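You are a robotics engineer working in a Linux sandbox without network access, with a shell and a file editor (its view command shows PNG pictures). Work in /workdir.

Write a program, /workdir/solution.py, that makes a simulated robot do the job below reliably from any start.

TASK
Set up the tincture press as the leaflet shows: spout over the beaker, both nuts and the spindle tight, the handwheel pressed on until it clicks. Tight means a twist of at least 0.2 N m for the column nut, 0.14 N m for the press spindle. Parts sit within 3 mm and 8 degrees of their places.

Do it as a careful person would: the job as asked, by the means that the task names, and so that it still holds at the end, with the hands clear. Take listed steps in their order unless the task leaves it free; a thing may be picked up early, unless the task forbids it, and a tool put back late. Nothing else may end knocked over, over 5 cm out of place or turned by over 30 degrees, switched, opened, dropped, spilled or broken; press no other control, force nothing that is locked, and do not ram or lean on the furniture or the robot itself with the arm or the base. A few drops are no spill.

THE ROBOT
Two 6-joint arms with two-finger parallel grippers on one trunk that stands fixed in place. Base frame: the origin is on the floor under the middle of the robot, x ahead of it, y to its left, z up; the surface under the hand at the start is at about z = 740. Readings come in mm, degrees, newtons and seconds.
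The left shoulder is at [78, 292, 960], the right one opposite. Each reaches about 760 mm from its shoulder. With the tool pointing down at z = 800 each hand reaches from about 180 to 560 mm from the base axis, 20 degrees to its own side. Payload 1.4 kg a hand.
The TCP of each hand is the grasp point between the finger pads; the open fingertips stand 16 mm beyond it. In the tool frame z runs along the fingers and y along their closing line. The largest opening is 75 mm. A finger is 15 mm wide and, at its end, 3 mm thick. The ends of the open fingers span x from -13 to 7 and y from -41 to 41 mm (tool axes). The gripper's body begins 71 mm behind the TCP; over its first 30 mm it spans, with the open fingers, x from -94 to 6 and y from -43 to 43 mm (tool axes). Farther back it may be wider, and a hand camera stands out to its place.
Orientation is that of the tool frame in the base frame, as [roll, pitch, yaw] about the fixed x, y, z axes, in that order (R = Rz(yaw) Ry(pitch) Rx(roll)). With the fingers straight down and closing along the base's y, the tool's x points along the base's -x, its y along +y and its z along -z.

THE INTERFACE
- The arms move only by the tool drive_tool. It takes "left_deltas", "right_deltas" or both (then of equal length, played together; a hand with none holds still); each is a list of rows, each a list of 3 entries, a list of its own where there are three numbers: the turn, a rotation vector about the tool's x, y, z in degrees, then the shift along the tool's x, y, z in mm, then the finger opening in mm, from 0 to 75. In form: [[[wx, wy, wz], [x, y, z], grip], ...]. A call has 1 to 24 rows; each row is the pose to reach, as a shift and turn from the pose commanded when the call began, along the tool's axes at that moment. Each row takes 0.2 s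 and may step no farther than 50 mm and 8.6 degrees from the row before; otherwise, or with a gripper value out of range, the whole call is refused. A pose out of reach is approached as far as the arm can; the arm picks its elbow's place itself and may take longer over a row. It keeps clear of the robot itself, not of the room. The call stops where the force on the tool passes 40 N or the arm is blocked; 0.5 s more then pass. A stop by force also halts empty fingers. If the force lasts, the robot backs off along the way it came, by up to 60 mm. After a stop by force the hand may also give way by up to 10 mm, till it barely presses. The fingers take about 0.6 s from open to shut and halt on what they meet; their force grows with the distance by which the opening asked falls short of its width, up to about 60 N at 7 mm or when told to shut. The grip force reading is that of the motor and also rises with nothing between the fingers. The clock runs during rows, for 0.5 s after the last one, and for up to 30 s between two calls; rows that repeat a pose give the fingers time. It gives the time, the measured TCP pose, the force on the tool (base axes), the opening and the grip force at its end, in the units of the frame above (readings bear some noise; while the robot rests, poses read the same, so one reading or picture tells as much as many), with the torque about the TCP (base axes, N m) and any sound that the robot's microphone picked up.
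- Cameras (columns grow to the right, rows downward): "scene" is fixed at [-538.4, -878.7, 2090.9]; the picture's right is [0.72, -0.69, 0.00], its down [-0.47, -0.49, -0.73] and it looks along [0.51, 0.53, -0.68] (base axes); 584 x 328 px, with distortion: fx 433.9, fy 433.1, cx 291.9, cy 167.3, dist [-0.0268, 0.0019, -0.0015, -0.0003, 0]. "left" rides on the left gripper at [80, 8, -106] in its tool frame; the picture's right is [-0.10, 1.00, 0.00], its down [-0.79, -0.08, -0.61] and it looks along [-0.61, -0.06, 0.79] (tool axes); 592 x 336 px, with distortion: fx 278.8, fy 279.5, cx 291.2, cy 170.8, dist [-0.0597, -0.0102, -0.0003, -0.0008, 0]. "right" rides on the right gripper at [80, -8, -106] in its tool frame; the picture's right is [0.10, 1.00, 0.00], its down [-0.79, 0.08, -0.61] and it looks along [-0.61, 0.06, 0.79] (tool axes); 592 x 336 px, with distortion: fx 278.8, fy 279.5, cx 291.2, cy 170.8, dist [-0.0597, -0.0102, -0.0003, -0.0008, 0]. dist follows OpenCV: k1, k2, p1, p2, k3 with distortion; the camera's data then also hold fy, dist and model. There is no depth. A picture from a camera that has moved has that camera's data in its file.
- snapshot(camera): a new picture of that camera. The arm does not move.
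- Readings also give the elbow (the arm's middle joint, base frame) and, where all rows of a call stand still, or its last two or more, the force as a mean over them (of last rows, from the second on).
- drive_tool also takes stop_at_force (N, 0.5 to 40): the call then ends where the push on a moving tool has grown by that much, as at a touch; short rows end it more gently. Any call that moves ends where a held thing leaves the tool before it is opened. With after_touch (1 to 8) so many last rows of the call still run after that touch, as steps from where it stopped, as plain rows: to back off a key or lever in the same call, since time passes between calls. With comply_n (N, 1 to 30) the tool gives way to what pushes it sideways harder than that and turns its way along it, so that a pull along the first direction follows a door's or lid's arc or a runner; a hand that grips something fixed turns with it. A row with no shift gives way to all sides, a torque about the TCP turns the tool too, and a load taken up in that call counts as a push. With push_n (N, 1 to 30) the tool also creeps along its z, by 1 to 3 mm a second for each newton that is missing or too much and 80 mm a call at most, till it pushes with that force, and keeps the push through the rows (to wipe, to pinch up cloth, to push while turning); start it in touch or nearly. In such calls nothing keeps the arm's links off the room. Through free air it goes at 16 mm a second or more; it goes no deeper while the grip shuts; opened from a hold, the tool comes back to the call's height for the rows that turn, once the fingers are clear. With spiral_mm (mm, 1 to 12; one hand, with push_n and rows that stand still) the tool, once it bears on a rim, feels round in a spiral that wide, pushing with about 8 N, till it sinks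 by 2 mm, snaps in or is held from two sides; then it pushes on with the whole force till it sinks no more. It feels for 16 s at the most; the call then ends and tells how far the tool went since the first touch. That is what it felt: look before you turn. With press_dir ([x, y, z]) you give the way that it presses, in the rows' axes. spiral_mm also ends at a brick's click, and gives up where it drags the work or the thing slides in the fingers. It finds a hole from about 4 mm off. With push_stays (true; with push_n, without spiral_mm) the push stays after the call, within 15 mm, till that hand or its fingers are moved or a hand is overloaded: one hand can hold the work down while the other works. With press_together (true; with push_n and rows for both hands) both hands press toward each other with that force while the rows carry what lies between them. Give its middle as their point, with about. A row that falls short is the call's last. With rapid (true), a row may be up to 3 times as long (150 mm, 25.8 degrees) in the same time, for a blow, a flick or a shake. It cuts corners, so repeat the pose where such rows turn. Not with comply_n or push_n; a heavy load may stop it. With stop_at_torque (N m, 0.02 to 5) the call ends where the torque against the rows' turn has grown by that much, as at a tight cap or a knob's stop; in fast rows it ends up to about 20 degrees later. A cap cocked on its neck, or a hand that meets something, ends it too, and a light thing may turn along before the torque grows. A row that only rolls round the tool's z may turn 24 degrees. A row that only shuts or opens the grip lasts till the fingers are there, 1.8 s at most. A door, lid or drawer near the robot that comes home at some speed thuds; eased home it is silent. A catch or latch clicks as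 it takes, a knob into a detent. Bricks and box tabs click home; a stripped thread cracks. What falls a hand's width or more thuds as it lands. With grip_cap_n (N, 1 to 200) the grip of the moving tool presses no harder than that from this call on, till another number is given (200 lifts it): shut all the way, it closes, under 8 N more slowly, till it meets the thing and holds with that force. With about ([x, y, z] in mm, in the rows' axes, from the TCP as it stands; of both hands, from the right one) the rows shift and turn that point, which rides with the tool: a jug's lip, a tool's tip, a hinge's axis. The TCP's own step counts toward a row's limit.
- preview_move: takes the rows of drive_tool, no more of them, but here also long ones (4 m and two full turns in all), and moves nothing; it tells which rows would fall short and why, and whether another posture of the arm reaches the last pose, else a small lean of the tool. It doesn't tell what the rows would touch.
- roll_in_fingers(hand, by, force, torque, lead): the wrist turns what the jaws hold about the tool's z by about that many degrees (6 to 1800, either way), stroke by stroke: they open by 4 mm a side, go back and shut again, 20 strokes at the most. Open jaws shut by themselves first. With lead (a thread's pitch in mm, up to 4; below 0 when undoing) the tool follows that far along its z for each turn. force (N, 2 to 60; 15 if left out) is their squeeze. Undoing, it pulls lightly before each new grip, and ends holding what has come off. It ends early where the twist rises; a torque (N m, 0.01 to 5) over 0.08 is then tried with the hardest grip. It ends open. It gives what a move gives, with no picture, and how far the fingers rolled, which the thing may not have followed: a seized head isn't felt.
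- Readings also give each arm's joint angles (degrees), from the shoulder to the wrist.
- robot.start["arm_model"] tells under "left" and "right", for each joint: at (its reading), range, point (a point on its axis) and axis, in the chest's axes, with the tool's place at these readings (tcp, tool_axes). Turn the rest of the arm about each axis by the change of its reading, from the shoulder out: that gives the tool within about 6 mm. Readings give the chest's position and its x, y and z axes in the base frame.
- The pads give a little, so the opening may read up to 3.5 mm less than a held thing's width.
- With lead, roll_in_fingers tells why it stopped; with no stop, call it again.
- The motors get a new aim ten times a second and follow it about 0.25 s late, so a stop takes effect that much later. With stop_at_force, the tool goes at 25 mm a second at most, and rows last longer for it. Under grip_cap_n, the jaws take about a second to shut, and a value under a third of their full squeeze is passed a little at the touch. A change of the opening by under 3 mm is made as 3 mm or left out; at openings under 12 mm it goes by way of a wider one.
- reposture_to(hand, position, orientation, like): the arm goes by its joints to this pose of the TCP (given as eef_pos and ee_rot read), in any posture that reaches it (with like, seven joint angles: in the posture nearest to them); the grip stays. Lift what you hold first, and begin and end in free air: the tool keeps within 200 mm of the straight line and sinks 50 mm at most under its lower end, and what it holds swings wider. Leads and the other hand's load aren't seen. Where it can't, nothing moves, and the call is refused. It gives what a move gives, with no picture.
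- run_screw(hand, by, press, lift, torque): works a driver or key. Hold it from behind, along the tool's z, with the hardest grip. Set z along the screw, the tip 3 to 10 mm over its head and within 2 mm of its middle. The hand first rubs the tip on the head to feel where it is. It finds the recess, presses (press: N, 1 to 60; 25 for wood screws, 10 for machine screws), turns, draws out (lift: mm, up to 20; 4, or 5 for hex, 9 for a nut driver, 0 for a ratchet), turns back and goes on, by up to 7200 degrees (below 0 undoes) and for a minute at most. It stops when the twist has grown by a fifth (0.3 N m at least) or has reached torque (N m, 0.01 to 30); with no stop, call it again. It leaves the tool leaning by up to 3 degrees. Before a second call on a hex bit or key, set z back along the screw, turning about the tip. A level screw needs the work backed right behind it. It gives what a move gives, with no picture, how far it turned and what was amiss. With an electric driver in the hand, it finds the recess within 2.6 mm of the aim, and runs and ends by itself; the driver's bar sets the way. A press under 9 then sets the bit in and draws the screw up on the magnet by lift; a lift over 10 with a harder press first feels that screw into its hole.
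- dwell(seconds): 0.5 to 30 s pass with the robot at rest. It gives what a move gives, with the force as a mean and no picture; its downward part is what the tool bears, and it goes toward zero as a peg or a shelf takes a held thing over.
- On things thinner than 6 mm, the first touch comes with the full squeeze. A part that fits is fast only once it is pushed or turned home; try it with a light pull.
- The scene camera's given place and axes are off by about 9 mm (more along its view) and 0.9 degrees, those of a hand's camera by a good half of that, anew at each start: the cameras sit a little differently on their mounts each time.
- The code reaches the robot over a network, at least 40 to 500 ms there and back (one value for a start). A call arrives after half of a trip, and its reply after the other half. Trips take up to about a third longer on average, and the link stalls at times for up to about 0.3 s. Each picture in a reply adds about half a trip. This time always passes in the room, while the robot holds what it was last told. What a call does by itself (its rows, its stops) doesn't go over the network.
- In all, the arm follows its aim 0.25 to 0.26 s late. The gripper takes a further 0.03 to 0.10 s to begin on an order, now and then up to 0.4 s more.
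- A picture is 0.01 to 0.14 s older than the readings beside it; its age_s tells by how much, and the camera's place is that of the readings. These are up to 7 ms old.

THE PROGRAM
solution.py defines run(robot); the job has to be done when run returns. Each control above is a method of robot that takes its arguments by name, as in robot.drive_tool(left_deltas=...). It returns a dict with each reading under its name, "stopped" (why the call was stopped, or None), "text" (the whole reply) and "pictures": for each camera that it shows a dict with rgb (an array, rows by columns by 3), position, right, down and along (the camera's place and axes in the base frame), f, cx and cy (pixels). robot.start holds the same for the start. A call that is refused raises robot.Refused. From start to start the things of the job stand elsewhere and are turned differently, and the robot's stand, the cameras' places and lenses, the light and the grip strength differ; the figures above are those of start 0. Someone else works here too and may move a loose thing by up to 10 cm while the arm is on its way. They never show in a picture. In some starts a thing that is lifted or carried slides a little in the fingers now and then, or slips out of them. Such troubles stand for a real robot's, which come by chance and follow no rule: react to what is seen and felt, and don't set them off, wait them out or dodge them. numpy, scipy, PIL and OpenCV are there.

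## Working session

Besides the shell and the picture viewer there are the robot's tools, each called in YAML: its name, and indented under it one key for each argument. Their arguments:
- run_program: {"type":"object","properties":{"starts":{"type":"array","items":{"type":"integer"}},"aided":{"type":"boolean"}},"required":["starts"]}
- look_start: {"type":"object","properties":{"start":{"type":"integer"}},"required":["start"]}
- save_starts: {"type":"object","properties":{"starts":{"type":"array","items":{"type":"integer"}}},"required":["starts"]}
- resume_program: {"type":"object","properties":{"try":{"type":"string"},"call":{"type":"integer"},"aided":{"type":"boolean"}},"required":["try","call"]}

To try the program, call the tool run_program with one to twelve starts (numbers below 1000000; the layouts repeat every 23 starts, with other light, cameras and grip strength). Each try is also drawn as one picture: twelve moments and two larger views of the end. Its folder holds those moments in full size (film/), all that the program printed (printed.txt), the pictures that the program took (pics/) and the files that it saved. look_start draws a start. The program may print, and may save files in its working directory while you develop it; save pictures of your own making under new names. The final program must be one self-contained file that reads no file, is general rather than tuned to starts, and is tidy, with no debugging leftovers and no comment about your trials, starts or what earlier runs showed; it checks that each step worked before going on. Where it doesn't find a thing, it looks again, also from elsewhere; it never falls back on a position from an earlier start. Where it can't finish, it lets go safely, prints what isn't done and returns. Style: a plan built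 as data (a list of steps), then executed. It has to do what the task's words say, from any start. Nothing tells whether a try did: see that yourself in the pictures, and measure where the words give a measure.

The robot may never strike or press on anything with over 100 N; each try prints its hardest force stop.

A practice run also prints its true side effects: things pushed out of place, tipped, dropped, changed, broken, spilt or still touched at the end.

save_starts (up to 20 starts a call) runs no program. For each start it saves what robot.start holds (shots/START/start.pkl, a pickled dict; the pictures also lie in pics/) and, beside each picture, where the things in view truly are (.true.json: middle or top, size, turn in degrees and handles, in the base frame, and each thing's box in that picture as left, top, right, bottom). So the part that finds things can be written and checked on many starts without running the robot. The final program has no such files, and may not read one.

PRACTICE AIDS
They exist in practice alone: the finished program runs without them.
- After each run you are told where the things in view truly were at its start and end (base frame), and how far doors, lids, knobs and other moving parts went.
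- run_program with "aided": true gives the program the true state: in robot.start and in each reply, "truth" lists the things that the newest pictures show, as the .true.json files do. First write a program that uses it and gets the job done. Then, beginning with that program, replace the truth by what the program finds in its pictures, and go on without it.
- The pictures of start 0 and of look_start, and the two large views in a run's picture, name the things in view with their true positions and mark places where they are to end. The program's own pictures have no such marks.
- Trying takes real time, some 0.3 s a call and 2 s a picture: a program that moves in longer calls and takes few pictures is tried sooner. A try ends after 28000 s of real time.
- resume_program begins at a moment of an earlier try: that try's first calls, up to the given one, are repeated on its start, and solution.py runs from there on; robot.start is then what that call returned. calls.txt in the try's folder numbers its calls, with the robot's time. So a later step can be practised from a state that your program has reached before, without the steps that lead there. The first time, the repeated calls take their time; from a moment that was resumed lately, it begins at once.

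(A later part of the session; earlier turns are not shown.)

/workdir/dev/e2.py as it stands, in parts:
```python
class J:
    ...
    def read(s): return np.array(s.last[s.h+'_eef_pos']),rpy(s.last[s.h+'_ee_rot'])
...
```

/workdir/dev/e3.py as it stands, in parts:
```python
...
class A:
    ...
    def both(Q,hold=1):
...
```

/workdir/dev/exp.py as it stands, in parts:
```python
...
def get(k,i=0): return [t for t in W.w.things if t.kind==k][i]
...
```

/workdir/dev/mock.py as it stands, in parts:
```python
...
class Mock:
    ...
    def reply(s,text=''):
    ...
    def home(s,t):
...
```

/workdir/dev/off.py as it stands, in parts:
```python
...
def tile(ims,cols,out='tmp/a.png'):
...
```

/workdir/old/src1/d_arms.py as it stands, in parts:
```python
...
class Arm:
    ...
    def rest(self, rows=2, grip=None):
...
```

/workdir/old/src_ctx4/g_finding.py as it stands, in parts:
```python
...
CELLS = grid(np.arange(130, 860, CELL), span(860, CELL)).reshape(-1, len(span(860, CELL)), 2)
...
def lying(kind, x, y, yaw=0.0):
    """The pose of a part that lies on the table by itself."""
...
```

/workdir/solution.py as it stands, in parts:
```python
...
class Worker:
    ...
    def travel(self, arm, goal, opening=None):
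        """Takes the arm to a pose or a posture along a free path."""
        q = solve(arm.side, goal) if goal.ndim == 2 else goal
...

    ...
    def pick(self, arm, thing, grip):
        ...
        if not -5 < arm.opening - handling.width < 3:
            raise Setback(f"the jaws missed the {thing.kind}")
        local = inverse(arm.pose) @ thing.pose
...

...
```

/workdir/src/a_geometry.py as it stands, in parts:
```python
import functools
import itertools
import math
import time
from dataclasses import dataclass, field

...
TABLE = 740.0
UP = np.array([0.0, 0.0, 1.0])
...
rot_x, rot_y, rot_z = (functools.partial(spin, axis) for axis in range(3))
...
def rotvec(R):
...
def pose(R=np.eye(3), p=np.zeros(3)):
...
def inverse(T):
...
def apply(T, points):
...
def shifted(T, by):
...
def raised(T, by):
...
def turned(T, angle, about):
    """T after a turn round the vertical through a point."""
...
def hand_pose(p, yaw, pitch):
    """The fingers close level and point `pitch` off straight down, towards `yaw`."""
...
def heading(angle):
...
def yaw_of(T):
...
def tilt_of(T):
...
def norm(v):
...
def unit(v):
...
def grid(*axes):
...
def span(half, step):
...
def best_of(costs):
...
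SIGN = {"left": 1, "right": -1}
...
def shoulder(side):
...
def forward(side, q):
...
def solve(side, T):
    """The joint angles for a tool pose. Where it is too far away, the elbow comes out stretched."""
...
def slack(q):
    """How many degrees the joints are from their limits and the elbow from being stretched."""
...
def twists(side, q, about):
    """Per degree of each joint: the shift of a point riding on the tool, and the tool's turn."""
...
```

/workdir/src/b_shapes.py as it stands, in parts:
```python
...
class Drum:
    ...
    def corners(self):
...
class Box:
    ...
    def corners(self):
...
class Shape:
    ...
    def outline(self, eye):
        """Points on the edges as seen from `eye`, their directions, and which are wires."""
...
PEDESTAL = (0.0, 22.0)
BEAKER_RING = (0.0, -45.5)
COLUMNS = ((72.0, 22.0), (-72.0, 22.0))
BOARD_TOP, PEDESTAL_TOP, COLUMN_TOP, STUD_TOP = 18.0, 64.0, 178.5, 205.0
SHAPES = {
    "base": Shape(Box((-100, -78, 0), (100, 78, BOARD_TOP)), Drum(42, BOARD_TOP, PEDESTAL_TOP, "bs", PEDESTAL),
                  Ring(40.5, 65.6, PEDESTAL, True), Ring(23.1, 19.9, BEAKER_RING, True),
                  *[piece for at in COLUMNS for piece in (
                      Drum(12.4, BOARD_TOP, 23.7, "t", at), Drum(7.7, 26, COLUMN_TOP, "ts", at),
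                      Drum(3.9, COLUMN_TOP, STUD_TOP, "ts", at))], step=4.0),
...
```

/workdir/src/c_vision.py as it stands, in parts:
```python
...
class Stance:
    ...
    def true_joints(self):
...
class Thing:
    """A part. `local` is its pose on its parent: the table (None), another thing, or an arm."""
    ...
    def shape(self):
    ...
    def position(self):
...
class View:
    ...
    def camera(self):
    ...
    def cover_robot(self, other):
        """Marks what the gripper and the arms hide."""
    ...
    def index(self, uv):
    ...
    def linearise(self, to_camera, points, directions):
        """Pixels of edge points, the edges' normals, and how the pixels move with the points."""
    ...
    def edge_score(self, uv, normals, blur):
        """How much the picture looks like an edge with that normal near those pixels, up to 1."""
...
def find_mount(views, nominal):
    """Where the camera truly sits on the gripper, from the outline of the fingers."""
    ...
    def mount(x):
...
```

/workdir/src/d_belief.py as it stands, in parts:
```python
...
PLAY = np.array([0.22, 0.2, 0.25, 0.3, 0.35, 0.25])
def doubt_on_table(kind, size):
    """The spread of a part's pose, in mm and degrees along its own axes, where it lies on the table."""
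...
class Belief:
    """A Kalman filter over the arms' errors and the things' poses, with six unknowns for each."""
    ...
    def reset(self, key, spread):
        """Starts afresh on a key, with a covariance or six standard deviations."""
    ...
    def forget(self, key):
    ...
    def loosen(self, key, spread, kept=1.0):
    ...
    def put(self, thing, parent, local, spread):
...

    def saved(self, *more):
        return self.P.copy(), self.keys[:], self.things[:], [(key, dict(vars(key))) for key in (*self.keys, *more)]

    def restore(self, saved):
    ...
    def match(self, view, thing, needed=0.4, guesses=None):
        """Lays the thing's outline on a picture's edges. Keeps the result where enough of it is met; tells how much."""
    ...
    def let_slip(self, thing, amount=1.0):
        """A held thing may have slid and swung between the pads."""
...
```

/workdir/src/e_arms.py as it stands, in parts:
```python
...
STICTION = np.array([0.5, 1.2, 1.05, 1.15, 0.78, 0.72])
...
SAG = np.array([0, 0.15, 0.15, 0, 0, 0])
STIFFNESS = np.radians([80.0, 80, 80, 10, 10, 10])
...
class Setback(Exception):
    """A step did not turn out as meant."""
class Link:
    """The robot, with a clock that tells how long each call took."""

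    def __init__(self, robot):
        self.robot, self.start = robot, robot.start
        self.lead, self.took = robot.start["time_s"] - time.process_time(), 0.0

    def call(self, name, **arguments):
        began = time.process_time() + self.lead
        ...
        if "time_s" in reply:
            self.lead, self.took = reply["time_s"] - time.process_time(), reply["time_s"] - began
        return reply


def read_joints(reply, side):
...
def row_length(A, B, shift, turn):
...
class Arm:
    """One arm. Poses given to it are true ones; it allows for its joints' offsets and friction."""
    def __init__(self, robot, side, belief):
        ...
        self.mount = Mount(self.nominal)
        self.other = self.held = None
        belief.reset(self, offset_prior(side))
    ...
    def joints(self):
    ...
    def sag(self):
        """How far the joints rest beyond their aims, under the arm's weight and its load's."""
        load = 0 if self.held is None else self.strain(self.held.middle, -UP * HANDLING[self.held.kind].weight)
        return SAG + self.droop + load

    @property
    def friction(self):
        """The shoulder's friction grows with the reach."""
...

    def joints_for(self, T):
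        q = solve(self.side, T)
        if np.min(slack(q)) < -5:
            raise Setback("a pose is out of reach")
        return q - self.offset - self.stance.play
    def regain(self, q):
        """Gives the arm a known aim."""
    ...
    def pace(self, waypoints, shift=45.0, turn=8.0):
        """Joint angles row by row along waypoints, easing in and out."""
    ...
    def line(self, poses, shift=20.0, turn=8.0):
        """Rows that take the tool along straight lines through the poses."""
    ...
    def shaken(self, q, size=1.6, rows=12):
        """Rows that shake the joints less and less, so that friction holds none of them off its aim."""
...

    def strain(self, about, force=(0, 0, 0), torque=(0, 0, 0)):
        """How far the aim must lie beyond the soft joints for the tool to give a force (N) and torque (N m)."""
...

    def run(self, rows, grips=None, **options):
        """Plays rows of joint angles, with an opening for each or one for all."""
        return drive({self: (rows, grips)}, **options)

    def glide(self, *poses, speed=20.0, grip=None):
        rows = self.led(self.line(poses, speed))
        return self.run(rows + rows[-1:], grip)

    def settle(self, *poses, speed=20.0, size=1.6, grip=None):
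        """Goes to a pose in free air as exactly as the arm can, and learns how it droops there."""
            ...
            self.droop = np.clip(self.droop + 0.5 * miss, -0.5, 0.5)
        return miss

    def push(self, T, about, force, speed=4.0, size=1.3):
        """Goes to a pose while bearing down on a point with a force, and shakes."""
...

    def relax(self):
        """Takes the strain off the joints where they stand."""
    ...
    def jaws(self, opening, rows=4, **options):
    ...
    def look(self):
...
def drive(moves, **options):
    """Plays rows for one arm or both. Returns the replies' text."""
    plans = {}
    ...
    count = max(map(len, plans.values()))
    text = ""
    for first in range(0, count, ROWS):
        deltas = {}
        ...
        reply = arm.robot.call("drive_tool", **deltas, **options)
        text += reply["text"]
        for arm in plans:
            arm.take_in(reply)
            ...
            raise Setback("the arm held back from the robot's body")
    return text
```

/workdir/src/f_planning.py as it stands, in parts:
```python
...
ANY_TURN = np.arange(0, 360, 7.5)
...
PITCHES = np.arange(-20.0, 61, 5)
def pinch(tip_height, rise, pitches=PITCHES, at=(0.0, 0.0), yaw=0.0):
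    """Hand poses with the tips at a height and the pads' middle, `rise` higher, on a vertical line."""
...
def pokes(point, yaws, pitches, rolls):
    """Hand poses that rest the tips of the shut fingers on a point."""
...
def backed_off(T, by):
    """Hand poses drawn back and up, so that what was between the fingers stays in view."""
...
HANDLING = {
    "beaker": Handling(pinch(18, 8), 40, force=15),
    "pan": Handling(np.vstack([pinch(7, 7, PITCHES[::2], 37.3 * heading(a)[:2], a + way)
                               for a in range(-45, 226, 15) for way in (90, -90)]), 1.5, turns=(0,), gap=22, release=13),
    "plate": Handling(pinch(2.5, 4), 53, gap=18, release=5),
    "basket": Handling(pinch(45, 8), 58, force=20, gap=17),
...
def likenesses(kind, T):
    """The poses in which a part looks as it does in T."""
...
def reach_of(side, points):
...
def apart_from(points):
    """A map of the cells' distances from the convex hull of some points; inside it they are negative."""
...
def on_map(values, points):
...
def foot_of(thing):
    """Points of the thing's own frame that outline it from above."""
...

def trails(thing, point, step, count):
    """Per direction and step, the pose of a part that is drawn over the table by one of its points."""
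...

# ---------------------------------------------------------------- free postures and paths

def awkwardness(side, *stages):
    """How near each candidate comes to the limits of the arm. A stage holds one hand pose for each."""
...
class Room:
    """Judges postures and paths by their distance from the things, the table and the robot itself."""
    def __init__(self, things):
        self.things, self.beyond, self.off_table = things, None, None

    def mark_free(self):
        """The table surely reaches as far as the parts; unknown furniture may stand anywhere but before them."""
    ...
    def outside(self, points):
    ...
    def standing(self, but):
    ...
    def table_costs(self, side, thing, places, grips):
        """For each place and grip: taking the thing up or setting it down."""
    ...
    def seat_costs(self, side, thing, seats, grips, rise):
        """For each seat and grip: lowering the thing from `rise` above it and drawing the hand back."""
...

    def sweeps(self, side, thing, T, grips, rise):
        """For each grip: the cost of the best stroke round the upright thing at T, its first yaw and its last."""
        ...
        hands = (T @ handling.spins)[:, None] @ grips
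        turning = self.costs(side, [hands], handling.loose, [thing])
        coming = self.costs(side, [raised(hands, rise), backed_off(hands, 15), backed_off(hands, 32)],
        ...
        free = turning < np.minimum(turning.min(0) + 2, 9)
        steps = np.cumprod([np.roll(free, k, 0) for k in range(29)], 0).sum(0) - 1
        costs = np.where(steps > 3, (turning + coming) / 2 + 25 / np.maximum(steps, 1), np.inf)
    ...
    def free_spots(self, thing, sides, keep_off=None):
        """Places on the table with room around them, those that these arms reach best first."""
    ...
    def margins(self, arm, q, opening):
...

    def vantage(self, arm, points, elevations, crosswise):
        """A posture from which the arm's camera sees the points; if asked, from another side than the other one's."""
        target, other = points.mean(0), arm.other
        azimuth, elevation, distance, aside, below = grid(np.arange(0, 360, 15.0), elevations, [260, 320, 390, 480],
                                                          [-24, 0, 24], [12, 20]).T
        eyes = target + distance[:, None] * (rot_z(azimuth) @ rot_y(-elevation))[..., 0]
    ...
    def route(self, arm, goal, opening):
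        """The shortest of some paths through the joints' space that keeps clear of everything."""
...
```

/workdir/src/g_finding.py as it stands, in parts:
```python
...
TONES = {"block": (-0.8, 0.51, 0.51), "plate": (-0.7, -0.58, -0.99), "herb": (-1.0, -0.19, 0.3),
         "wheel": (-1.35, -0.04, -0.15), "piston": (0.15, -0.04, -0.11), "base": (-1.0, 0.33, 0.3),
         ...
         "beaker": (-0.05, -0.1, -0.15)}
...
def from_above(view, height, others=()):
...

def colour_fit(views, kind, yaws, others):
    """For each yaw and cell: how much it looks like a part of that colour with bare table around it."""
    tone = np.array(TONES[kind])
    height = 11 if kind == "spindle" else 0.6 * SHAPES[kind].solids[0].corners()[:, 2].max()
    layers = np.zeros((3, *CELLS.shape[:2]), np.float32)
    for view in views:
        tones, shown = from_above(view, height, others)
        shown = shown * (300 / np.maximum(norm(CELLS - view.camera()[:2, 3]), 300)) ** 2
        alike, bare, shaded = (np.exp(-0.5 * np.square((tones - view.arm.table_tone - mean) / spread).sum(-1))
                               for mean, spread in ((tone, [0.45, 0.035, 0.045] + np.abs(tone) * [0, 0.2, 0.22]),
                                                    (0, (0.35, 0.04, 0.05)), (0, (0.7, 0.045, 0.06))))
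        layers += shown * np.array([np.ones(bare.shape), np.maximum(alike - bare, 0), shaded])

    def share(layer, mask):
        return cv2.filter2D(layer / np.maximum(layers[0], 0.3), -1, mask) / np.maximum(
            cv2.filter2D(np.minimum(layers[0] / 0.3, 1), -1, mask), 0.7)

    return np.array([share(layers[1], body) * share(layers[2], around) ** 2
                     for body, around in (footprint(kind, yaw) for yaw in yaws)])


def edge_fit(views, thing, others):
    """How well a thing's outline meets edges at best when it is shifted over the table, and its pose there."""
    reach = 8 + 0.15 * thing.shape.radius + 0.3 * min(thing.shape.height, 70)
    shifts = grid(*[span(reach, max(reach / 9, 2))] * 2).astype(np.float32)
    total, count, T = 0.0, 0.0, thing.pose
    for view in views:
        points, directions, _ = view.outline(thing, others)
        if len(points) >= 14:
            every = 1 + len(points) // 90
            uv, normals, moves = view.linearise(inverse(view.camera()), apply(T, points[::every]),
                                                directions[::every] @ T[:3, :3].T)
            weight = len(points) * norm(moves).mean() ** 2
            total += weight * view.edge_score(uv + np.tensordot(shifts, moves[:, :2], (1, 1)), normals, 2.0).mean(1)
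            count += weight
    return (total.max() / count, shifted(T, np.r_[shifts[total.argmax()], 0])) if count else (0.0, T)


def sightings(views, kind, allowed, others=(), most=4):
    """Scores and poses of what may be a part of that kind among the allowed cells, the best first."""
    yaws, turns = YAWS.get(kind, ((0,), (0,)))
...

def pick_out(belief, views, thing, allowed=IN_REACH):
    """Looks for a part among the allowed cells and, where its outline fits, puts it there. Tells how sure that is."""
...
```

```bash
cd /workdir && cp src/g_finding.py old/g_finding_a.py && python - <<'EOF'
g='/workdir/src/g_finding.py'
s=open(g).read()
i=s.index('def colour_fit');j=s.index('def sightings')
s=s[:i]+'''def colour_fit(views, kind, yaws, others):
    """For each yaw and cell: how much it looks like a part of that colour with bare table around it."""
    tone = np.array(TONES[kind])
    height = 11 if kind == "spindle" else 0.6 * SHAPES[kind].solids[0].corners()[:, 2].max()
    total, count = np.zeros((2, len(yaws), *CELLS.shape[:2]), np.float32)
    for view in views:
        tones, shown = from_above(view, height, others)
        alike, bare, shaded = (np.exp(-0.5 * np.square((tones - view.arm.table_tone - mean) / spread).sum(-1))
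                               for mean, spread in ((tone, [0.45, 0.035, 0.045] + np.abs(tone) * [0, 0.2, 0.22]),
                                                    (0, (0.35, 0.04, 0.05)), (0, (0.7, 0.045, 0.06))))
        layers = np.float32(np.dstack([shown, shown * np.maximum(alike - bare, 0), shown * shaded]))
        nearness = (300 / np.maximum(norm(CELLS - view.camera()[:2, 3]), 200)) ** 2
        for k, yaw in enumerate(yaws):
            body, around = (cv2.filter2D(layers, -1, mask) for mask in footprint(kind, yaw))
            fit = body[..., 1] / np.maximum(body[..., 0], 0.7) * (around[..., 2] / np.maximum(around[..., 0], 0.6)) ** 2
            weight = nearness * body[..., 0] ** 3
            total[k] += weight * (fit + cv2.dilate(fit, np.ones((5, 5), np.uint8))) / 2
            count[k] += weight
    return total / np.maximum(count, 0.3)


def edge_fit(views, thing, others):
    """How well a thing's outline meets edges at best when it is shifted over the table, and its pose there."""
    reach = 8 + 0.15 * thing.shape.radius + 0.3 * min(thing.shape.height, 70)
    steps = span(reach, max(reach / 9, 2))
    shifts = grid(steps, steps).astype(np.float32)
    total, count, T = 0.0, 0.0, thing.pose
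    for view in views:
        points, directions, _ = view.outline(thing, others)
        if len(points) >= 14:
            every = 1 + len(points) // 90
            uv, normals, moves = view.linearise(inverse(view.camera()), apply(T, points[::every]),
                                                directions[::every] @ T[:3, :3].T)
            fit = view.edge_score(uv + np.tensordot(shifts, moves[:, :2], (1, 1)), normals, 2.0).mean(1)
            nearby = cv2.dilate(fit.reshape(len(steps), -1), np.ones((5, 5), np.uint8)).ravel()
            weight = len(points) * norm(moves).mean() ** 2
            total, count = total + weight * (fit + nearby) / 2, count + weight
    return (total.max() / count, shifted(T, np.r_[shifts[total.argmax()], 0])) if count else (0.0, T)


'''+s[j:]
open(g,'w').write(s)
EOF
export OPENBLAS_NUM_THREADS=1; time (timeout 570 python tmp/det4.py 0 > tmp/d0.txt 2>&1 &  timeout 570 python tmp/det4.py 1 > tmp/d1.txt 2>&1; wait); cat tmp/d0.txt tmp/d1.txt
```

```text
0 pan *0.56/0.50 0.09/0.09 0.04/0.08 | spindle *0.18/0.64 0.06/0.49 0.05/0.32 | beaker *0.36/0.59 0.05/0.30
2 pan *0.70/0.70 0.04/0.14 0.03/0.17 | spindle *0.30/0.59 0.02/0.26 | beaker *0.26/0.27 0.09/0.39 0.04/0.43
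5 pan *0.58/0.69 0.04/0.21 | spindle *0.24/0.63 0.04/0.33 0.03/0.42 | beaker *0.45/0.61 0.03/0.28 0.03/0.34
7 pan *0.41/0.41 | spindle 0.19/0.54 0.05/0.31 | beaker *0.32/0.39 0.06/0.34
11 pan *0.66/0.54 0.07/0.19 0.06/0.34 | spindle *0.17/0.39 0.05/0.31 0.04/0.41 | beaker *0.34/0.65 0.08/0.36 0.06/0.31
13 pan *0.36/0.51 0.04/0.16 0.02/0.26 | spindle *0.24/0.67 0.05/0.50 | beaker *0.43/0.59 *0.20/0.65 0.04/0.31
15 pan *0.85/0.66 | spindle *0.24/0.60 0.10/0.31 | beaker *0.26/0.43 0.06/0.29 0.05/0.33
18 pan *0.64/0.64 0.06/0.26 0.03/0.26 | spindle *0.36/0.59 0.08/0.51 0.03/0.38 | beaker *0.29/0.68 *0.14/0.66 0.06/0.44
20 pan *0.69/0.50 0.06/0.18 0.04/0.08 | spindle *0.13/0.57 0.03/0.14 0.03/0.32 | beaker *0.35/0.46 0.08/0.38 0.05/0.29
23 pan *0.53/0.54 0.07/0.13 0.03/0.25 | spindle *0.18/0.72 0.05/0.31 0.02/0.18 | beaker *0.48/0.67 0.06/0.33
1 pan *0.72/0.66 0.09/0.06 0.03/0.18 | spindle *0.20/0.54 0.07/0.20 0.03/0.64 | beaker *0.20/0.34 0.10/0.26 0.05/0.31
3 pan *0.40/0.60 0.07/0.13 0.06/0.18 | spindle *0.21/0.61 0.05/0.21 0.03/0.30 | beaker *0.10/0.42 0.09/0.29 0.04/0.31
6 pan *0.28/0.53 0.03/0.23 0.02/0.18 | spindle *0.20/0.44 0.08/0.31 0.07/0.54 | beaker *0.34/0.61 0.12/0.36 0.03/0.38
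8 pan *0.90/0.73 0.06/0.14 0.03/0.13 | spindle *0.27/0.52 0.08/0.30 0.06/0.29 | beaker *0.37/0.58 0.08/0.23 0.06/0.33
12 pan *0.47/0.49 0.04/0.24 0.03/0.14 | spindle *0.13/0.43 0.03/0.32 0.02/0.26 | beaker *0.33/0.50 0.05/0.28 0.04/0.32
14 pan *0.78/0.64 0.04/0.17 0.03/0.10 | spindle *0.30/0.56 0.05/0.43 0.03/0.35 | beaker *0.31/0.36 0.06/0.40
17 NO base | pan *0.59/0.48 0.04/0.15 0.02/0.28 | spindle *0.16/0.45 0.09/0.51 0.05/0.49 | beaker *0.21/0.29 0.08/0.34 0.02/0.26
19 pan *0.72/0.63 0.06/0.18 0.02/0.14 | spindle *0.26/0.65 0.02/0.18 | beaker *0.38/0.49 0.06/0.33
21 pan *0.60/0.68 0.04/0.22 0.03/0.13 | spindle *0.37/0.68 0.04/0.31 0.03/0.35 | beaker *0.21/0.53 *0.18/0.57 0.06/0.26
real	4m44.998s
user	8m49.883s
sys	0m0.921s
```

```bash
cd /workdir && cp old/g_finding_a.py src/g_finding.py && python - <<'EOF'
def sub(f,a,b):
    s=open(f).read();assert s.count(a)==1,(f,a,s.count(a));open(f,'w').write(s.replace(a,b))
g='/workdir/src/g_finding.py'
s=open(g).read()
i=s.index('def pick_out')
s=s[:i]+'''def pick_out(belief, views, thing, allowed):
    """Looks for a part among the allowed cells. Where one place stands out, puts it there; else lists the likely ones."""
    others, facing = [other for other in belief.things if other is not thing], thing.pose[:3, 0]
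    for other in others:
        if other.parent is None:
            allowed = allowed & (apart_from(other.skin) > 6)
    before, found = belief.saved(thing), []
    for score, T in sightings(views, thing.kind, allowed, others)[:3]:
        if score > 0.03 and not any(norm(middle - Thing(thing.kind, T).middle) < 40 for _, middle, _ in found):
            alike = likenesses(thing.kind, T)
            belief.put(thing, None, alike[(alike[:, :3, 0] @ facing).argmax()], doubt_on_table(thing.kind, 6))
            weights = np.array([len(view.outline(thing, others)[0]) / norm(view.camera()[:3, 3] - thing.middle) ** 3
                                for view in views])
            order = np.argsort(-weights)[:4]
            supports = [belief.match(views[k], thing, 0.4) for k in order]
            thing.support = supports @ weights[order] / (weights[order].sum() + 1e-12)
            found.append((score * thing.support, thing.middle, belief.saved(thing)))
            belief.restore(before)
    found.sort(key=lambda entry: -entry[0])
    best, rival = ([sure for sure, _, _ in found] + [0, 0])[:2]
    if best > 0.085 and (best > 2.5 * rival or thing.kind == "nut"):
        belief.restore(found[0][2])
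        return True, []
    return False, [middle for _, middle, _ in found]
'''
open(g,'w').write(s)
sub('/workdir/src/d_belief.py','''    def saved(self''','''    @contextlib.contextmanager
    def recalling(self, views):
        """Lets pictures be used that were taken from earlier stances."""
        earlier = {view.stance for view in views} - set(self.keys)
        for stance in earlier:
            self.reset(stance, PLAY)
        yield
        for stance in earlier:
            self.forget(stance)

    def saved(self''')
sub('/workdir/src/a_geometry.py','import functools\n','import contextlib\nimport functools\n')
f='/workdir/src/f_planning.py'
s=open(f).read()
i=s.index('def trails');j=s.index('# ---------------------------------------------------------------- free postures')
s=s[:i]+'''def drawn(shape, T, point, by):
    """The pose of a part that trails behind one of its points when that is drawn over the table."""
    at = apply(T, point)
    lever = (at - apply(T, shape.middle)) * [1, 1, 0]
    turn = np.cross(lever, by)[..., 2] / ((0.75 * shape.radius) ** 2 + norm(lever) ** 2)
    return shifted(turned(T, np.degrees(turn), at), by)


'''+s[j:]
open(f,'w').write(s)
sub(f,'''    def sweeps(self, side, thing, T, grips, rise):''','''    def sweeps(self, side, thing, T, grips, sink, rise, longest):''')
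sub(f,"turning = self.costs(side, [hands], ","turning = self.costs(side, [hands, raised(hands, -sink)], ")
sub(f,"for k in range(29)]","for k in range(1 + int(longest / 7.5))]")
sub(f,"def vantage(self, arm, points, elevations, crosswise):","def vantage(self, arm, points, elevations, distances, crosswise=False):")
sub(f,'''elevations, [260, 320, 390, 480],
                                                          [-24, 0, 24], [12, 20]).T''','''elevations, distances,
                                                          [-24, 0, 24], [12, 20]).T''')
sub(f,"self.things, self.beyond, self.off_table = things, None, None","self.things, self.beyond, self.off_table = things, np.zeros((200, 200)), None")
e='/workdir/src/e_arms.py'
sub(e,'''with a clock that tells how long each call took."""''','''with a clock that tells how long each call took and a count of the clicks heard."""''')
sub(e,'''time.process_time(), 0.0
''','''time.process_time(), 0.0
        self.clicks = 0
''')
sub(e,'''reply["time_s"] - began
''','''reply["time_s"] - began
        self.clicks += any("heard" in line and ("snap" in line or "click" in line) for line in reply["text"].split("\\n"))
''')
sub(e,'''        load = 0 if self.held is None else self.strain(self.held.middle, -UP * HANDLING[self.held.kind].weight)
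        return SAG + self.droop + load
''','''        if self.held is None:
            return SAG + self.droop
        middle = apply(self.held.local, self.held.shape.middle)
        return SAG + self.droop + self.strain(self.joints, middle, -UP * HANDLING[self.held.kind].weight)
''')
s=open(e).read()
i=s.index('    def strain(self');j=s.index('    def run(self')
s=s[:i]+'''    def strain(self, q, tip, force):
        """How far the aim must lie beyond the soft joints for a point of the tool to give a force (N)."""
        J = twists(self.side, q + self.offset, apply(forward(self.side, q + self.offset), tip))
        return np.degrees(J[:3]).T @ force / 1000 / STIFFNESS

'''+s[j:]
i=s.index('    def push(self');j=s.index('    def relax(self')
s=s[:i]+'''    def bear(self, poses, tip, force, speed=4.0, shake=0.0):
        """Goes through poses while a point of the tool gives a force; at the end it may shake."""
        rows = [q + self.strain(q, tip, force) for q in self.line(poses, speed)]
        led = self.led(rows)
        self.run(led + (self.shaken(rows[-1], shake) if shake else led[-1:]))

'''+s[j:]
s=s.replace('''    """Plays rows for one arm or both. Returns the replies' text."""''','''    """Plays rows for one arm or both."""''').replace('    text = ""\n','').replace('        text += reply["text"]\n','').replace('    return text\n','')
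s=s.replace('return drive({self','drive({self').replace('return self.run(','self.run(').replace('''0.5)
        return miss
''','''0.5)
''')
s=s.replace('''    def joints_for(self, T):''','''    def joints_for(self, T):''')
open(e,'w').write(s)
EOF
cat > src/h_scout.py <<'EOF'


# ---------------------------------------------------------------- looking and getting about

# Pairs of hand poses (x, y, yaw, pitch) from which the two cameras see all of the table between them.
LOOKOUTS = (((337, 460, -30, 0), (337, -140, -30, 0)), ((380, 300, -35, 3), (380, -380, -60, 8)),
            ((330, 380, -5, 12), (340, -330, -28, 12)), ((260, 330, 10, 0), (280, -340, 0, 0)),
            ((337, 140, 25, 0), (337, -460, 30, 0)))
SEARCH_POINTS = grid([290.0, 470, 650], span(500, 200), [TABLE + 10])


class Scout:
    """Keeps track of where things are, and takes the arms past them."""

    def __init__(self, robot):
        self.belief, self.link = Belief(), Link(robot)
        self.things, self.room = self.belief.things, Room(self.belief.things)
        self.arms = [Arm(self.link, side, self.belief) for side in SIGN]
        self.arms[0].other, self.arms[1].other = self.arms[::-1]
        self.parts = [Thing(kind, pose()) for kind in TONES for _ in range(2 if kind == "nut" else 1)]
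        self.base, self.views = self.part("base"), []

    def part(self, kind):
        return next(thing for thing in self.parts if thing.kind == kind)

    def see(self, arms, *wanted, guesses=None):
        """Takes pictures and updates the wanted things, then whatever else shows well. Guesses are for the last."""
        self.views = [arm.look() for arm in arms]
        for thing in self.things:
            thing.support = 0.0
        for view in self.views:
            for thing in dict.fromkeys(wanted):
                tried = guesses if thing is wanted[-1] and thing.support < 0.4 else None
                thing.support = max(thing.support, self.belief.match(view, thing, 0.4, tried))
            for thing in self.things:
                if thing not in wanted and norm(thing.middle - view.camera()[:3, 3]) < 420:
                    thing.support = max(thing.support, self.belief.match(view, thing, 0.65))
        return all(thing.support >= 0.4 for thing in wanted)

    def travel(self, arm, goal, opening=None):
        """Takes the arm to a pose or a posture along a free path."""
        q = solve(arm.side, goal) if goal.ndim == 2 else goal
        if slack(q) < -5:
            raise Setback("a pose is out of reach")
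        path = self.room.route(arm, q, arm.opening if opening is None else max(opening, arm.opening))
        arm.droop = np.zeros(6)
        rows = arm.led(arm.pace(path - arm.offset - arm.stance.play))
        arm.run(rows + rows[-1:], opening)

    def park(self, arm):
        """Takes the arm up and aside, out of the other one's way."""
        angles = SIGN[arm.side] * np.array([20.0, 45, 70, 0])
        q = solve(arm.side, hand_pose(shoulder(arm.side) + 200 * heading(angles) + 70 * UP, angles, 10))
        q = q[np.minimum(self.room.margins(arm, q, 75), 30).argmax()]
        if norm(q - arm.joints) > 15:
            self.travel(arm, q)

    def withdraw(self, arm, distance):
        """Draws the hand back from what it is near, as far as the arm's reach allows."""
        ways = [way(arm.pose, share * distance) for share in (1, 0.7, 0.4) for way in (backed_off, raised)]
        for T in ways:
            if slack(solve(arm.side, T)) > -2:
                return arm.glide(T, speed=10)
        rows = arm.led(arm.pace(np.array([arm.joints, arm.joints - [0, distance / 7, 0, 0, 0, 0]]), 10))
        arm.run(rows + rows[-1:])

    def survey(self):
        """Looks over the table, learns the cameras' places and the arms' errors, and finds the parts."""
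        for arm in self.arms:
            x, y, z = arm.pose[:3, 3]
            arm.regain(solve(arm.side, hand_pose([x, y, max(z, 995)], 0, 8 if z < 1010 else 15)))
        views = []
        for pair in LOOKOUTS:
            goals = [solve(arm.side, hand_pose([x, y, 1000], yaw, pitch)) for arm, (x, y, yaw, pitch) in zip(self.arms, pair)]
            drive({arm: (arm.pace(np.array([arm.aim, q])) + [q], 75) for arm, q in zip(self.arms, goals)})
            views += [arm.look() for arm in self.arms]
        for k, arm in enumerate(self.arms):
            arm.mount.local = find_mount(views[k::2], arm.nominal)
            for view, beside in zip(views[k::2], views[1 - k::2]):
                view.cover_robot(beside.stance)
            arm.table_tone = table_tone(views[k::2])
        line_up(self.belief, views, LANDMARKS, 110)
        line_up(self.belief, views, LANDMARKS + ("nut",), 35)
        with self.belief.recalling(views):
            unclear = [thing for thing in self.parts if not pick_out(self.belief, views, thing, IN_REACH)[0]]
        for arm in self.arms:
            self.belief.loosen(arm, np.full(6, 0.3))
        for thing in unclear:
            if self.base in self.things:
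                self.room.mark_free()
            self.search(thing, views, IN_REACH)
        if self.base not in self.things:
            raise Setback("the base is nowhere to be seen")
        self.room.mark_free()

    def search(self, thing, views, allowed):
        """Looks for a part in some pictures, then more closely at likely places, then all over the table."""
        views, examined, last_seen = list(views), [], thing.middle if thing in self.things else np.zeros(3)
        everywhere = list(SEARCH_POINTS[np.argsort(norm(SEARCH_POINTS - last_seen))])
        while True:
            with self.belief.recalling(views):
                found, likely = pick_out(self.belief, views, thing, allowed if len(examined) < 2 else IN_REACH)
            if found:
                return True
            points = [point for point in likely[:2] + [last_seen] * (thing in self.things) + everywhere
                      if all(norm(point - other) > 70 for other in examined)]
            if not points or len(examined) > 16:
                return False
            examined.append(points[0])
            views += self.examine(points[0], 230 + 1.2 * thing.shape.radius)

    def examine(self, point, distance):
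        """A picture of a point from above, if an arm can get one."""
        for arm in sorted(self.arms, key=lambda arm: reach_of(arm.side, point)):
            if arm.held is None and reach_of(arm.side, point) < 800:
                self.park(arm.other)
                q = self.room.vantage(arm, point + grid([-25, 25], [-25, 25], [0]), [35, 52, 66],
                                      distance * np.array([1, 1.2, 1.5]))
                if q is not None:
                    self.travel(arm, q, 75)
                    self.see([arm])
                    return self.views
        return []

    def confirm(self, arm, thing):
        """Looks whether a part, and those beside it, still lie where they did. Tells whether all of them do."""
        before, stance = thing.pose, arm.stance
        if thing.parent is not None:
            return self.see([arm], self.base, thing) or thing.support >= 0.4
        self.belief.loosen(thing, doubt_on_table(thing.kind, 4))
        self.see([arm])
        view, unmoved = self.views[0], True
        for other in self.room.standing(thing):
            whole = len(other.shape.outline(apply(inverse(other.pose), view.camera()[:3, 3]))[0])
            if (other.support < 0.35 and norm(other.middle - thing.middle) < 200
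                    and len(view.outline(other, self.things)[0]) > 0.45 * whole):
                was = other.middle
                pick_out(self.belief, [view], other, norm(CELLS - was[:2]) < 130)
                unmoved &= norm(other.middle - was) < 15
        if not self.search(thing, [view], norm(CELLS - thing.middle[:2]) < 130):
            raise Setback(f"the {thing.kind} is nowhere to be seen")
        return unmoved and arm.stance is stance and row_length(before, thing.pose, 15, 15) < 1
EOF
cat > src/i_carrier.py <<'EOF'


# ---------------------------------------------------------------- taking, setting down and drawing over the table

RELAY = 1.5  # the cost of setting a part down and taking it up once more
STEP = 15.0
# Points on top of the low parts where a fingertip can draw them along.
TOUCH_POINTS = {"bar": ((0, 0, 22), (-72, 0, 17.8), (72, 0, 17.8)), "plate": ((0, 0, 10),), "nut": ((0, 0, 14),),
                "wheel": ((0, 0, 18),), "block": ((0, 0, 24),), "piston": ((0, 0, 29.5),), "pan": ((0, 0, 10),),
                "spindle": ((-12.8, 0, 67.5),), "herb": ((0, 0, 47),)}


@dataclass
class Haul:
    """A way to draw a part over the table: by which of its points, with which hand pose, and through which poses."""
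    cost: float
    point: np.ndarray
    path: np.ndarray
    in_the_way: list
    arm: Arm = None
    hand: np.ndarray = None


class Carrier(Scout):
    """Moves parts about on the table and gets them into the right hand."""

    def __init__(self, robot):
        super().__init__(robot)
        self.whim, self.chance = 0.0, np.random.default_rng(0)

    def best(self, costs):
        """The index of the least cost; after a setback, of one of the lesser ones."""
        if np.isinf(costs.min(initial=np.inf)):
            raise Setback("the arms cannot get there")
        return best_of(costs + self.whim * self.chance.random(costs.shape))

    def see_held(self, arm, eyes, *others, slip=1.0):
        """Updates how the held part lies in the fingers, with a wider search if it has swung or slid."""
        thing = arm.held
        if thing.kind != "pan" and arm.opening < HANDLING[thing.kind].width - 8:
            raise Setback(f"the {thing.kind} slipped out of the fingers")
        self.belief.let_slip(thing, slip)
        self.see(eyes, *others, thing)
        if thing.support < 0.55:
            swings = [pose(rot_y(angle), [0, 0, 8 + slide]) @ pose(p=[0, 0, -8]) @ thing.local
                      for angle in span(24, 6) for slide in (0, 5)]
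            if thing.kind == "pan":
                swings += [inverse(arm.pose) @ turned(thing.pose, angle, arm.pose[:3, 3]) for angle in span(30, 5)]
            self.belief.let_slip(thing, 2)
            thing.support = max(thing.support, self.belief.match(self.views[0], thing, max(thing.support + 0.08, 0.4), swings))
        return thing.support >= 0.4

    def grasp(self, arm, thing, grip):
        """Takes up the part that the hand hovers over."""
        handling, lift = HANDLING[thing.kind], 20 if thing.parent is None else 35
        arm.glide(backed_off(thing.pose @ grip, 22))
        self.see([arm], thing)
        arm.glide(thing.pose @ grip, speed=8)
        if norm(arm.pose[:3, 3] - (thing.pose @ grip)[:3, 3]) > 2:
            arm.settle(thing.pose @ grip)
        self.see([arm], thing)
        arm.jaws(0, 5, grip_cap_n=handling.force)
        local = inverse(arm.pose) @ thing.pose
        if not -5 < arm.opening - handling.width < 3:
            arm.jaws(handling.wide)
            raise Setback(f"the jaws missed the {thing.kind}")
        local[1, 3] = inverse(grip)[1, 3]
        self.belief.put(thing, arm, local, (1.5, 1.5, 1, 2, 2, 2))
        arm.held = thing
        arm.glide(raised(arm.pose, lift), backed_off(raised(arm.pose, lift), 50 - lift), speed=15)
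        if not self.see_held(arm, [arm]) and thing.kind == "pan":
            raise Setback("the pan is not in the fingers")

    def take(self, thing, onward):
        """Takes a part with the arm and grip that suit best; `onward()` gives, per arm and grip, the cost of going on."""
        handling, hauled = HANDLING[thing.kind], 0
        if thing not in self.things and not self.search(thing, [], IN_REACH):
            raise Setback(f"the {thing.kind} is nowhere to be seen")
        for _ in range(8):
            places = likenesses(thing.kind, thing.pose)
            costs = np.array([self.room.table_costs(arm.side, thing, places, handling.grips) for arm in self.arms])
            if costs.min() > 4.5 and thing.parent is None and hauled < 4 and self.draw_near(thing):
                hauled += 1
                continue
            a, k, g = self.best(costs + onward(costs.min(1))[:, None])
            arm, grip = self.arms[a], inverse(thing.pose) @ places[k] @ handling.grips[g]
            self.park(arm.other)
            self.travel(arm, backed_off(thing.pose @ grip, 70), handling.wide)
            if self.confirm(arm, thing):
                self.grasp(arm, thing, grip)
                return arm
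        raise Setback(f"the {thing.kind} could not be taken")

    def let_go(self, arm, parent, T, spread):
        """Opens the jaws on the held part, which then stands at T, and draws the hand back."""
        thing = arm.held
        arm.jaws(HANDLING[thing.kind].loose, 3)
        self.belief.put(thing, parent, T if parent is None else inverse(parent.pose) @ T, spread)
        arm.held = None
        self.withdraw(arm, 30)

    def stops(self, thing, sides, keep_off=None):
        """Poses in which a part could wait on the table, per free spot and yaw."""
        spots = self.room.free_spots(thing, sides, keep_off)
        return np.reshape([lying(thing.kind, x, y, np.arange(0, 360, 15.0)) for x, y in spots], (-1, 24, 4, 4))

    def set_down(self, arm, places, onward=0.0):
        """Sets the held part down in the one of those poses that suits best."""
        thing = arm.held
        place = places[self.best(self.room.table_costs(arm.side, thing, places, inverse(thing.local)[None])[..., 0] + onward)]
        self.park(arm.other)
        self.travel(arm, raised(place @ inverse(thing.local), 30))
        self.see_held(arm, [arm])
        arm.bear([place @ inverse(thing.local)], thing.local[:3, 3], -1.5 * UP, speed=8, shake=1.2)
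        arm.relax()
        self.let_go(arm, None, pose(place[:3, :3], [*thing.position[:2], place[2, 3]]), doubt_on_table(thing.kind, 3))
        self.see([arm], thing)

    def nearest_side(self, thing):
        return min(SIGN, key=lambda side: reach_of(side, thing.middle))

    def fetch(self, thing, seating):
        """Gets a part into a hand that can seat it, if need be by way of the table. `seating` prices an arm's grips."""
        grips = HANDLING[thing.kind].grips
        direct = np.array([seating(arm.side, grips) for arm in self.arms])
        alike = 1 if thing.kind == "spindle" else min(24, len(HANDLING[thing.kind].turns))

        def relays():
            places = self.stops(thing, {self.nearest_side(thing), self.arms[best_of(direct)[0]].side})
            there = np.array([self.room.table_costs(arm.side, thing, places, grips) for arm in self.arms])
            later = (there + direct[:, None, None]).min((0, 3)).reshape(-1, alike, 24 // alike).min(1)
            return places, there, np.tile(later, alike) + RELAY

        def onward(taking):
            if (taking + direct).min() < taking.min() + direct.min() + RELAY:
                return direct
            _, there, later = relays()
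            return np.minimum(direct, (there + later[..., None]).min((1, 2), initial=np.inf))

        for relayed in range(4):
            arm = thing.parent if isinstance(thing.parent, Arm) else self.take(thing, onward)
            grip = inverse(thing.local)[None]
            cost = seating(arm.side, grip)[0] - relayed
            if cost < direct.min() + RELAY:
                return arm
            places, _, later = relays()
            if cost < (self.room.table_costs(arm.side, thing, places, grip)[..., 0] + later).min(initial=np.inf):
                return arm
            self.set_down(arm, places, later)
        raise Setback(f"no grip on the {thing.kind} suits its seat")

    def put_aside(self, thing, keep_off):
        places = self.stops(thing, [self.nearest_side(thing)], keep_off)
        there = np.array([self.room.table_costs(arm.side, thing, places, HANDLING[thing.kind].grips) for arm in self.arms])
        self.set_down(self.take(thing, lambda _: there.min((1, 2), initial=np.inf)), places)

    def holds(self, thing):
        """Points by which a part can be drawn, each with hand poses and their extra costs."""
        if thing is self.base:
            heights = (75, 95, 115, 135)
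            grips = np.vstack([pinch(height, 8, PITCHES[4::2]) for height in heights])
            for at in COLUMNS:
                hands = (thing.pose @ pose(rot_z(ANY_TURN[::2]), [*at, 0]))[:, None] @ grips
                yield np.r_[at, 110], hands.reshape(-1, 4, 4), np.tile(np.repeat(heights, len(grips) // 4) / 60, 24)
        for point in np.array(TOUCH_POINTS.get(thing.kind, ()), float):
            hands = pokes(apply(thing.pose, point) + UP, ANY_TURN, [0, 15, 30, 40, 45, 50, 55, 59, 62], [0, 90, -90])
            yield point, hands, (180 - tilt_of(hands)) / 40

    def plan_haul(self, thing, merit, worth):
        """The best way to draw a part to where `merit` is low, if it costs less than `worth`."""
        opening, foot, hauls, starts = 34 if thing is self.base else 0, foot_of(thing), [], {}
        maps = {other: apart_from(other.skin) for other in self.room.standing(thing)}
        lengths = STEP * np.arange(1, 21)
        for point, hands, extra in self.holds(thing):
            places = [thing.pose]
            for _ in lengths:
                places.append(drawn(thing.shape, places[-1], point, STEP * heading(np.arange(0, 360, 10.0))))
            places = np.stack(places[1:], 1)
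            off_table = on_map(self.room.off_table, apply(places, np.array([thing.shape.middle, point]))).max(-1) > -15
            astray = self.room.outside(apply(places, foot)).max(-1) > 30
            costs = merit(places) + lengths / 400 + np.where(np.cumsum(off_table | astray, 1) > 0, np.inf, 0)
            met = {}
            for other, gaps in maps.items():
                wanted = np.minimum(on_map(gaps, apply(thing.pose, foot)).min() - 3, 5 + 0.05 * lengths)
                met[other] = np.cumsum(on_map(gaps, apply(places, foot)).min(-1) < wanted, 1) > 0
                costs = costs + np.where(met[other], RELAY if self.can_take(other) else np.inf, 0)
            starts[tuple(point)] = [(hands, extra + self.room.costs(
                arm.side, [hands, backed_off(hands, 20), backed_off(hands, 50)], opening)) for arm in self.arms]
            hauls += [Haul(costs[way, step], point, places[way, :step + 1], [other for other in met if met[other][way, step]])
                      for way, step in np.argwhere(costs < worth)]
        hauls.sort(key=lambda haul: haul.cost)
        best, before = Haul(np.inf, None, None, []), thing.local
        least = min(costs.min() for each in starts.values() for _, costs in each) if starts else np.inf
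        for haul in hauls[:40] + hauls[40:400:6]:
            for arm, (hands, costs) in zip(self.arms, starts[tuple(haul.point)]):
                kept = np.flatnonzero(haul.cost + costs < best.cost)
                costs = costs[kept]
                for thing.local in haul.path[[-1, len(haul.path) // 2]]:
                    there = shifted(hands[kept], apply(thing.local, haul.point) - apply(before, haul.point))
                    costs = costs + 0.5 * self.room.costs(arm.side, [there, backed_off(there, 35)], opening, haul.in_the_way)
                thing.local = before
                if haul.cost + costs.min(initial=np.inf) < best.cost:
                    best = replace(haul, cost=haul.cost + costs.min(), arm=arm, hand=hands[kept[costs.argmin()]])
        return best if best.cost - least < worth + 1 else None

    def can_take(self, thing):
        return thing.kind in HANDLING and min(awkwardness(
            side, likenesses(thing.kind, thing.pose)[:, None] @ HANDLING[thing.kind].grips).min() for side in SIGN) < 1.5

    def haul(self, thing, merit, worth):
        """Clears the way and draws a part along, if a way is worth it. Tells whether one was."""
        for _ in range(8):
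            haul = self.plan_haul(thing, merit, worth)
            if haul is None:
                return False
            if haul.in_the_way:
                swept = apart_from(apply(np.vstack([thing.pose[None], haul.path]), foot_of(thing)).reshape(-1, 3))
                self.put_aside(min(haul.in_the_way, key=lambda other: other.middle[0]), swept - 15)
                continue
            hold = inverse(thing.pose) @ haul.hand
            self.park(haul.arm.other)
            self.travel(haul.arm, backed_off(haul.hand, 50), 34 if thing is self.base else 0)
            if self.see([haul.arm], thing) if thing is self.base else self.confirm(haul.arm, thing):
                self.drag(haul.arm, thing, haul.point, thing.pose @ hold, apply(haul.path[-1], haul.point))
                return True
            self.search(thing, self.views, norm(CELLS - thing.middle[:2]) < 130)
        raise Setback(f"the way for the {thing.kind} could not be cleared")

    def drag(self, arm, thing, point, hand, to):
        """Pinches the base by a column, or presses a fingertip on a part, and draws that point to a place."""
        way, tip = (to - apply(thing.pose, point)) * [1, 1, 0], apply(inverse(hand) @ thing.pose, point)
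        arm.settle(hand, speed=8)
        if thing is self.base:
            force = 6 * unit(way)
            arm.jaws(0, 4, grip_cap_n=30)
        else:
            force = (2 + 0.5 * HANDLING[thing.kind].weight) * unit(way) - 4 * UP
            arm.bear([hand], tip, -4 * UP)
        for share in np.linspace(0, 1, 1 + math.ceil(norm(way) / 60))[1:]:
            before = apply(arm.pose, tip)
            arm.bear([shifted(hand, share * way)], tip, force, speed=8)
            T = drawn(thing.shape, thing.pose, point, (apply(arm.pose, tip) - before) * [1, 1, 0])
            self.belief.put(thing, None, T, doubt_on_table(thing.kind, 4))
            if not self.see([arm], thing, guesses=[turned(T, angle, apply(T, point)) for angle in span(24, 6)]):
                break
        arm.relax()
        if thing is self.base:
            arm.jaws(34)
        self.withdraw(arm, 45)
        self.belief.loosen(thing, doubt_on_table(thing.kind, 2))
        if not self.see([arm], thing) or thing.support < 0.55:
            self.search(thing, self.views, norm(CELLS - thing.middle[:2]) < 130)

    def draw_near(self, thing):
        """Draws a part that no hand can take to where one can."""
        grips = HANDLING[thing.kind].grips
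        spins = pose()[None] if thing.kind == "spindle" else HANDLING[thing.kind].spins[::1 + len(HANDLING[thing.kind].turns) // 16]
        hands = (spins[:, None] @ grips[::2]).reshape(-1, 4, 4)
        crowd = np.min([apart_from(other.skin) for other in self.room.standing(thing)], 0)

        def merit(places):
            tries = places[..., None, :, :] @ hands
            ease = np.min([awkwardness(side, tries) + ((180 - tilt_of(tries)) / 40) ** 2 for side in SIGN], (0, -1))
            return ease + 3 * np.exp(-on_map(crowd, apply(places, foot_of(thing))).min(-1).clip(0, None) / 15)

        return self.haul(thing, merit, 7)
EOF
cat > src/j_fitter.py <<'EOF'


# ---------------------------------------------------------------- putting the press together

HOVER = 22.0
# Where to try, in mm from the seat's middle, when a part will not go in.
FEELERS = ((0, 0, 0), (0, 0, 0), (0.9, 0, 0), (-0.9, 0, 0), (0, 0.9, 0), (0, -0.9, 0))
# Forces (N) and sizes of shaking that ease a part down once it has entered.
EASINGS = ((3, 1.3), (3, 2.0), (5, 1.3), (2, 2.6), (6, 2.0))
# Grips for turning an upright part.
TWIST_GRIPS = {"nut": pinch(3, 6, np.arange(0.0, 61, 5)), "spindle": pinch(62, 6, np.arange(0.0, 91, 7.5))}


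@dataclass(eq=False)
class Seat:
    """Where a part belongs. `entry`, `halt` and `slack` are heights above its home."""
    kind: str
    on: str  # the part that it is centred on
    height: float  # of its underside over that part's
    entry: float  # where it first meets what guides it
    halt: float = 0.0  # how far the hand takes it
    slack: float = 1.8  # how much higher still counts as in
    at: tuple = PEDESTAL
    holes: tuple = (0.0,)
    aim: float = 1.0  # how exactly it must be lined up
    reach: float = 430.0  # up to which distance from the shoulder the arm is exact enough
    watched: bool = False  # whether the other hand's camera helps from the start
    pitch: float = 0.0  # of its thread
    thing: Thing = None

    def strain(self, distance):
        return (np.maximum(distance - self.reach, 0) / 80) ** 2 + (np.maximum(275 - distance, 0) / 40) ** 2


class Fitter(Carrier):
    """Seats, screws on and presses on the parts."""

    def part_for(self, seat):
        """The part for a seat; of the nuts, one that is still loose."""
        if seat.thing is None:
            loose = [thing for thing in self.parts if thing.kind == seat.kind and thing.parent is None]
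            return min(loose, key=lambda thing: norm(thing.position - self.place(seat)[:3, 3]))
        return seat.thing

    def place(self, seat, yaw=0.0, rise=0.0):
        on = self.part(seat.on)
        x, y, _ = apply(on.pose, np.r_[seat.at, 0] if on is self.base else on.shape.height * UP)
        return pose(rot_z(yaw_of(self.base.pose) + yaw), [x, y, on.position[2] + seat.height + rise])

    def rise(self, seat):
        return seat.thing.position[2] - self.place(seat)[2, 3]

    def place_base(self, seats):
        """Draws the base to where the arms work well on those seats."""
        def merit(places):
            total = 0.0
            for seat in seats:
                spot, part = apply(places, np.r_[seat.at, 0]), self.part_for(seat)
                far = [reach_of(side, part.middle) > 590 and side != self.nearest_side(part) for side in SIGN]
                reaches = [reach_of(side, spot) for side in SIGN]
                total += np.min([seat.strain(reach) + RELAY * relay for reach, relay in zip(reaches, far)], 0)
                total += seat.watched * (np.maximum(np.max(reaches, 0) - 520, 0) / 200) ** 2
            return total

        for _ in range(4):
            if not self.haul(self.base, merit, merit(self.base.pose) - RELAY):
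                break

    def seating(self, seat):
        """Prices an arm's grips for seating the part."""
        def costs(side, grips):
            T, rise = self.place(seat, 0, seat.halt), seat.entry + HOVER - seat.halt
            if seat.pitch:
                found = self.room.sweeps(side, seat.thing, T, grips, 0, rise, 135)[0]
            else:
                found = self.room.seat_costs(side, seat.thing, T @ HANDLING[seat.kind].spins, grips, rise).min(0)
            return found + seat.strain(reach_of(side, T[:3, 3]))

        return costs

    def watch(self, arm, seat):
        """Brings the other hand's camera to look at the seat from the side. Returns the arms that see it."""
        points = apply(self.place(seat), grid(seat.holes, [0], seat.entry + np.array([-12.0, -4, 4, 12, 20])))
        q = self.room.vantage(arm.other, points, [15, 28, 42], [260, 320, 390, 480], crosswise=True)
        if q is None:
            return [arm]
        if norm(q - arm.other.joints) > 20:
            self.travel(arm.other, q, 0)
        return [arm, arm.other]

    def see_seat(self, arm, eyes, seat, slip=1.0):
        self.see_held(arm, eyes, self.base, self.part(seat.on), slip=slip)

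    def touch_down(self, arm, eyes, seat, yaw, aside):
        """Lines the part up just over its seat, then lowers it by the shoulder alone, while friction holds the rest."""
        thing, holes = seat.thing, np.outer(seat.holes, [1.0, 0, 0])
        for patience in (0.8, 1.0, 1.2, 1.5, 2.0):
            arc = twists(arm.side, arm.stance.true_joints(), thing.position)[:3, 1]
            q = solve(arm.side, shifted(self.place(seat, yaw, seat.entry), aside) @ inverse(thing.local))
            arm.settle(forward(arm.side, q + [0, 6 / arc[2], 0, 0, 0, 0]), speed=8)
            self.see_seat(arm, eyes, seat, 0.3)
            off = apply(thing.pose, holes) - apply(self.place(seat, yaw, seat.entry), holes) - aside
            above = off[:, 2].mean()
            if norm((off - arc * above / arc[2])[:, :2]).max() < patience * seat.aim:
                break
        q = arm.aim.copy()
        q[1] = arm.joints[1] - (above + 4) / arc[2] - arm.sag[1] + STICTION[1] * arm.friction[1] + 0.3
        arm.run(list(np.linspace(arm.aim, q, 6)[1:]) + [q])
        self.see_seat(arm, eyes, seat, 0.5)

    def ease_down(self, arm, eyes, seat, yaw):
        """Pushes the part lightly and shakes it. Tells whether it went all the way in."""
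        thing = seat.thing
        for number, (force, shake) in enumerate(EASINGS):
            rise = self.rise(seat)
            if number > 1:
                arm.glide(self.place(seat, yaw, rise + 3) @ inverse(thing.local), speed=4)
            to = seat.halt if rise < seat.entry - 3 else max(seat.halt, seat.entry - 8)
            arm.bear([self.place(seat, yaw, to) @ inverse(thing.local)], thing.local[:3, 3],
                     -force * UP * (seat.kind != "herb"), shake=shake)
            self.see_seat(arm, eyes, seat)
            if self.rise(seat) < seat.halt + seat.slack:
                return True
            if self.rise(seat) > seat.entry - 3:
                return False
        return False

    def insert(self, arm, seat, yaw, took=lambda: True):
        """Puts the held part in its seat, anew until it is in and `took()`. Returns the arms that watch."""
        thing = seat.thing
        self.park(arm.other)
        self.travel(arm, self.place(seat, yaw, seat.entry + HOVER) @ inverse(thing.local))
        for trial, aside in enumerate(FEELERS):
            eyes = self.watch(arm, seat) if seat.watched or trial else [arm]
            self.see_seat(arm, eyes, seat)
            self.touch_down(arm, eyes, seat, yaw, aside)
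            if self.ease_down(arm, eyes, seat, yaw) and took():
                return eyes
            arm.bear([self.place(seat, yaw, seat.entry + 9) @ inverse(thing.local)], thing.local[:3, 3], 0 * UP, 6, 1.3)
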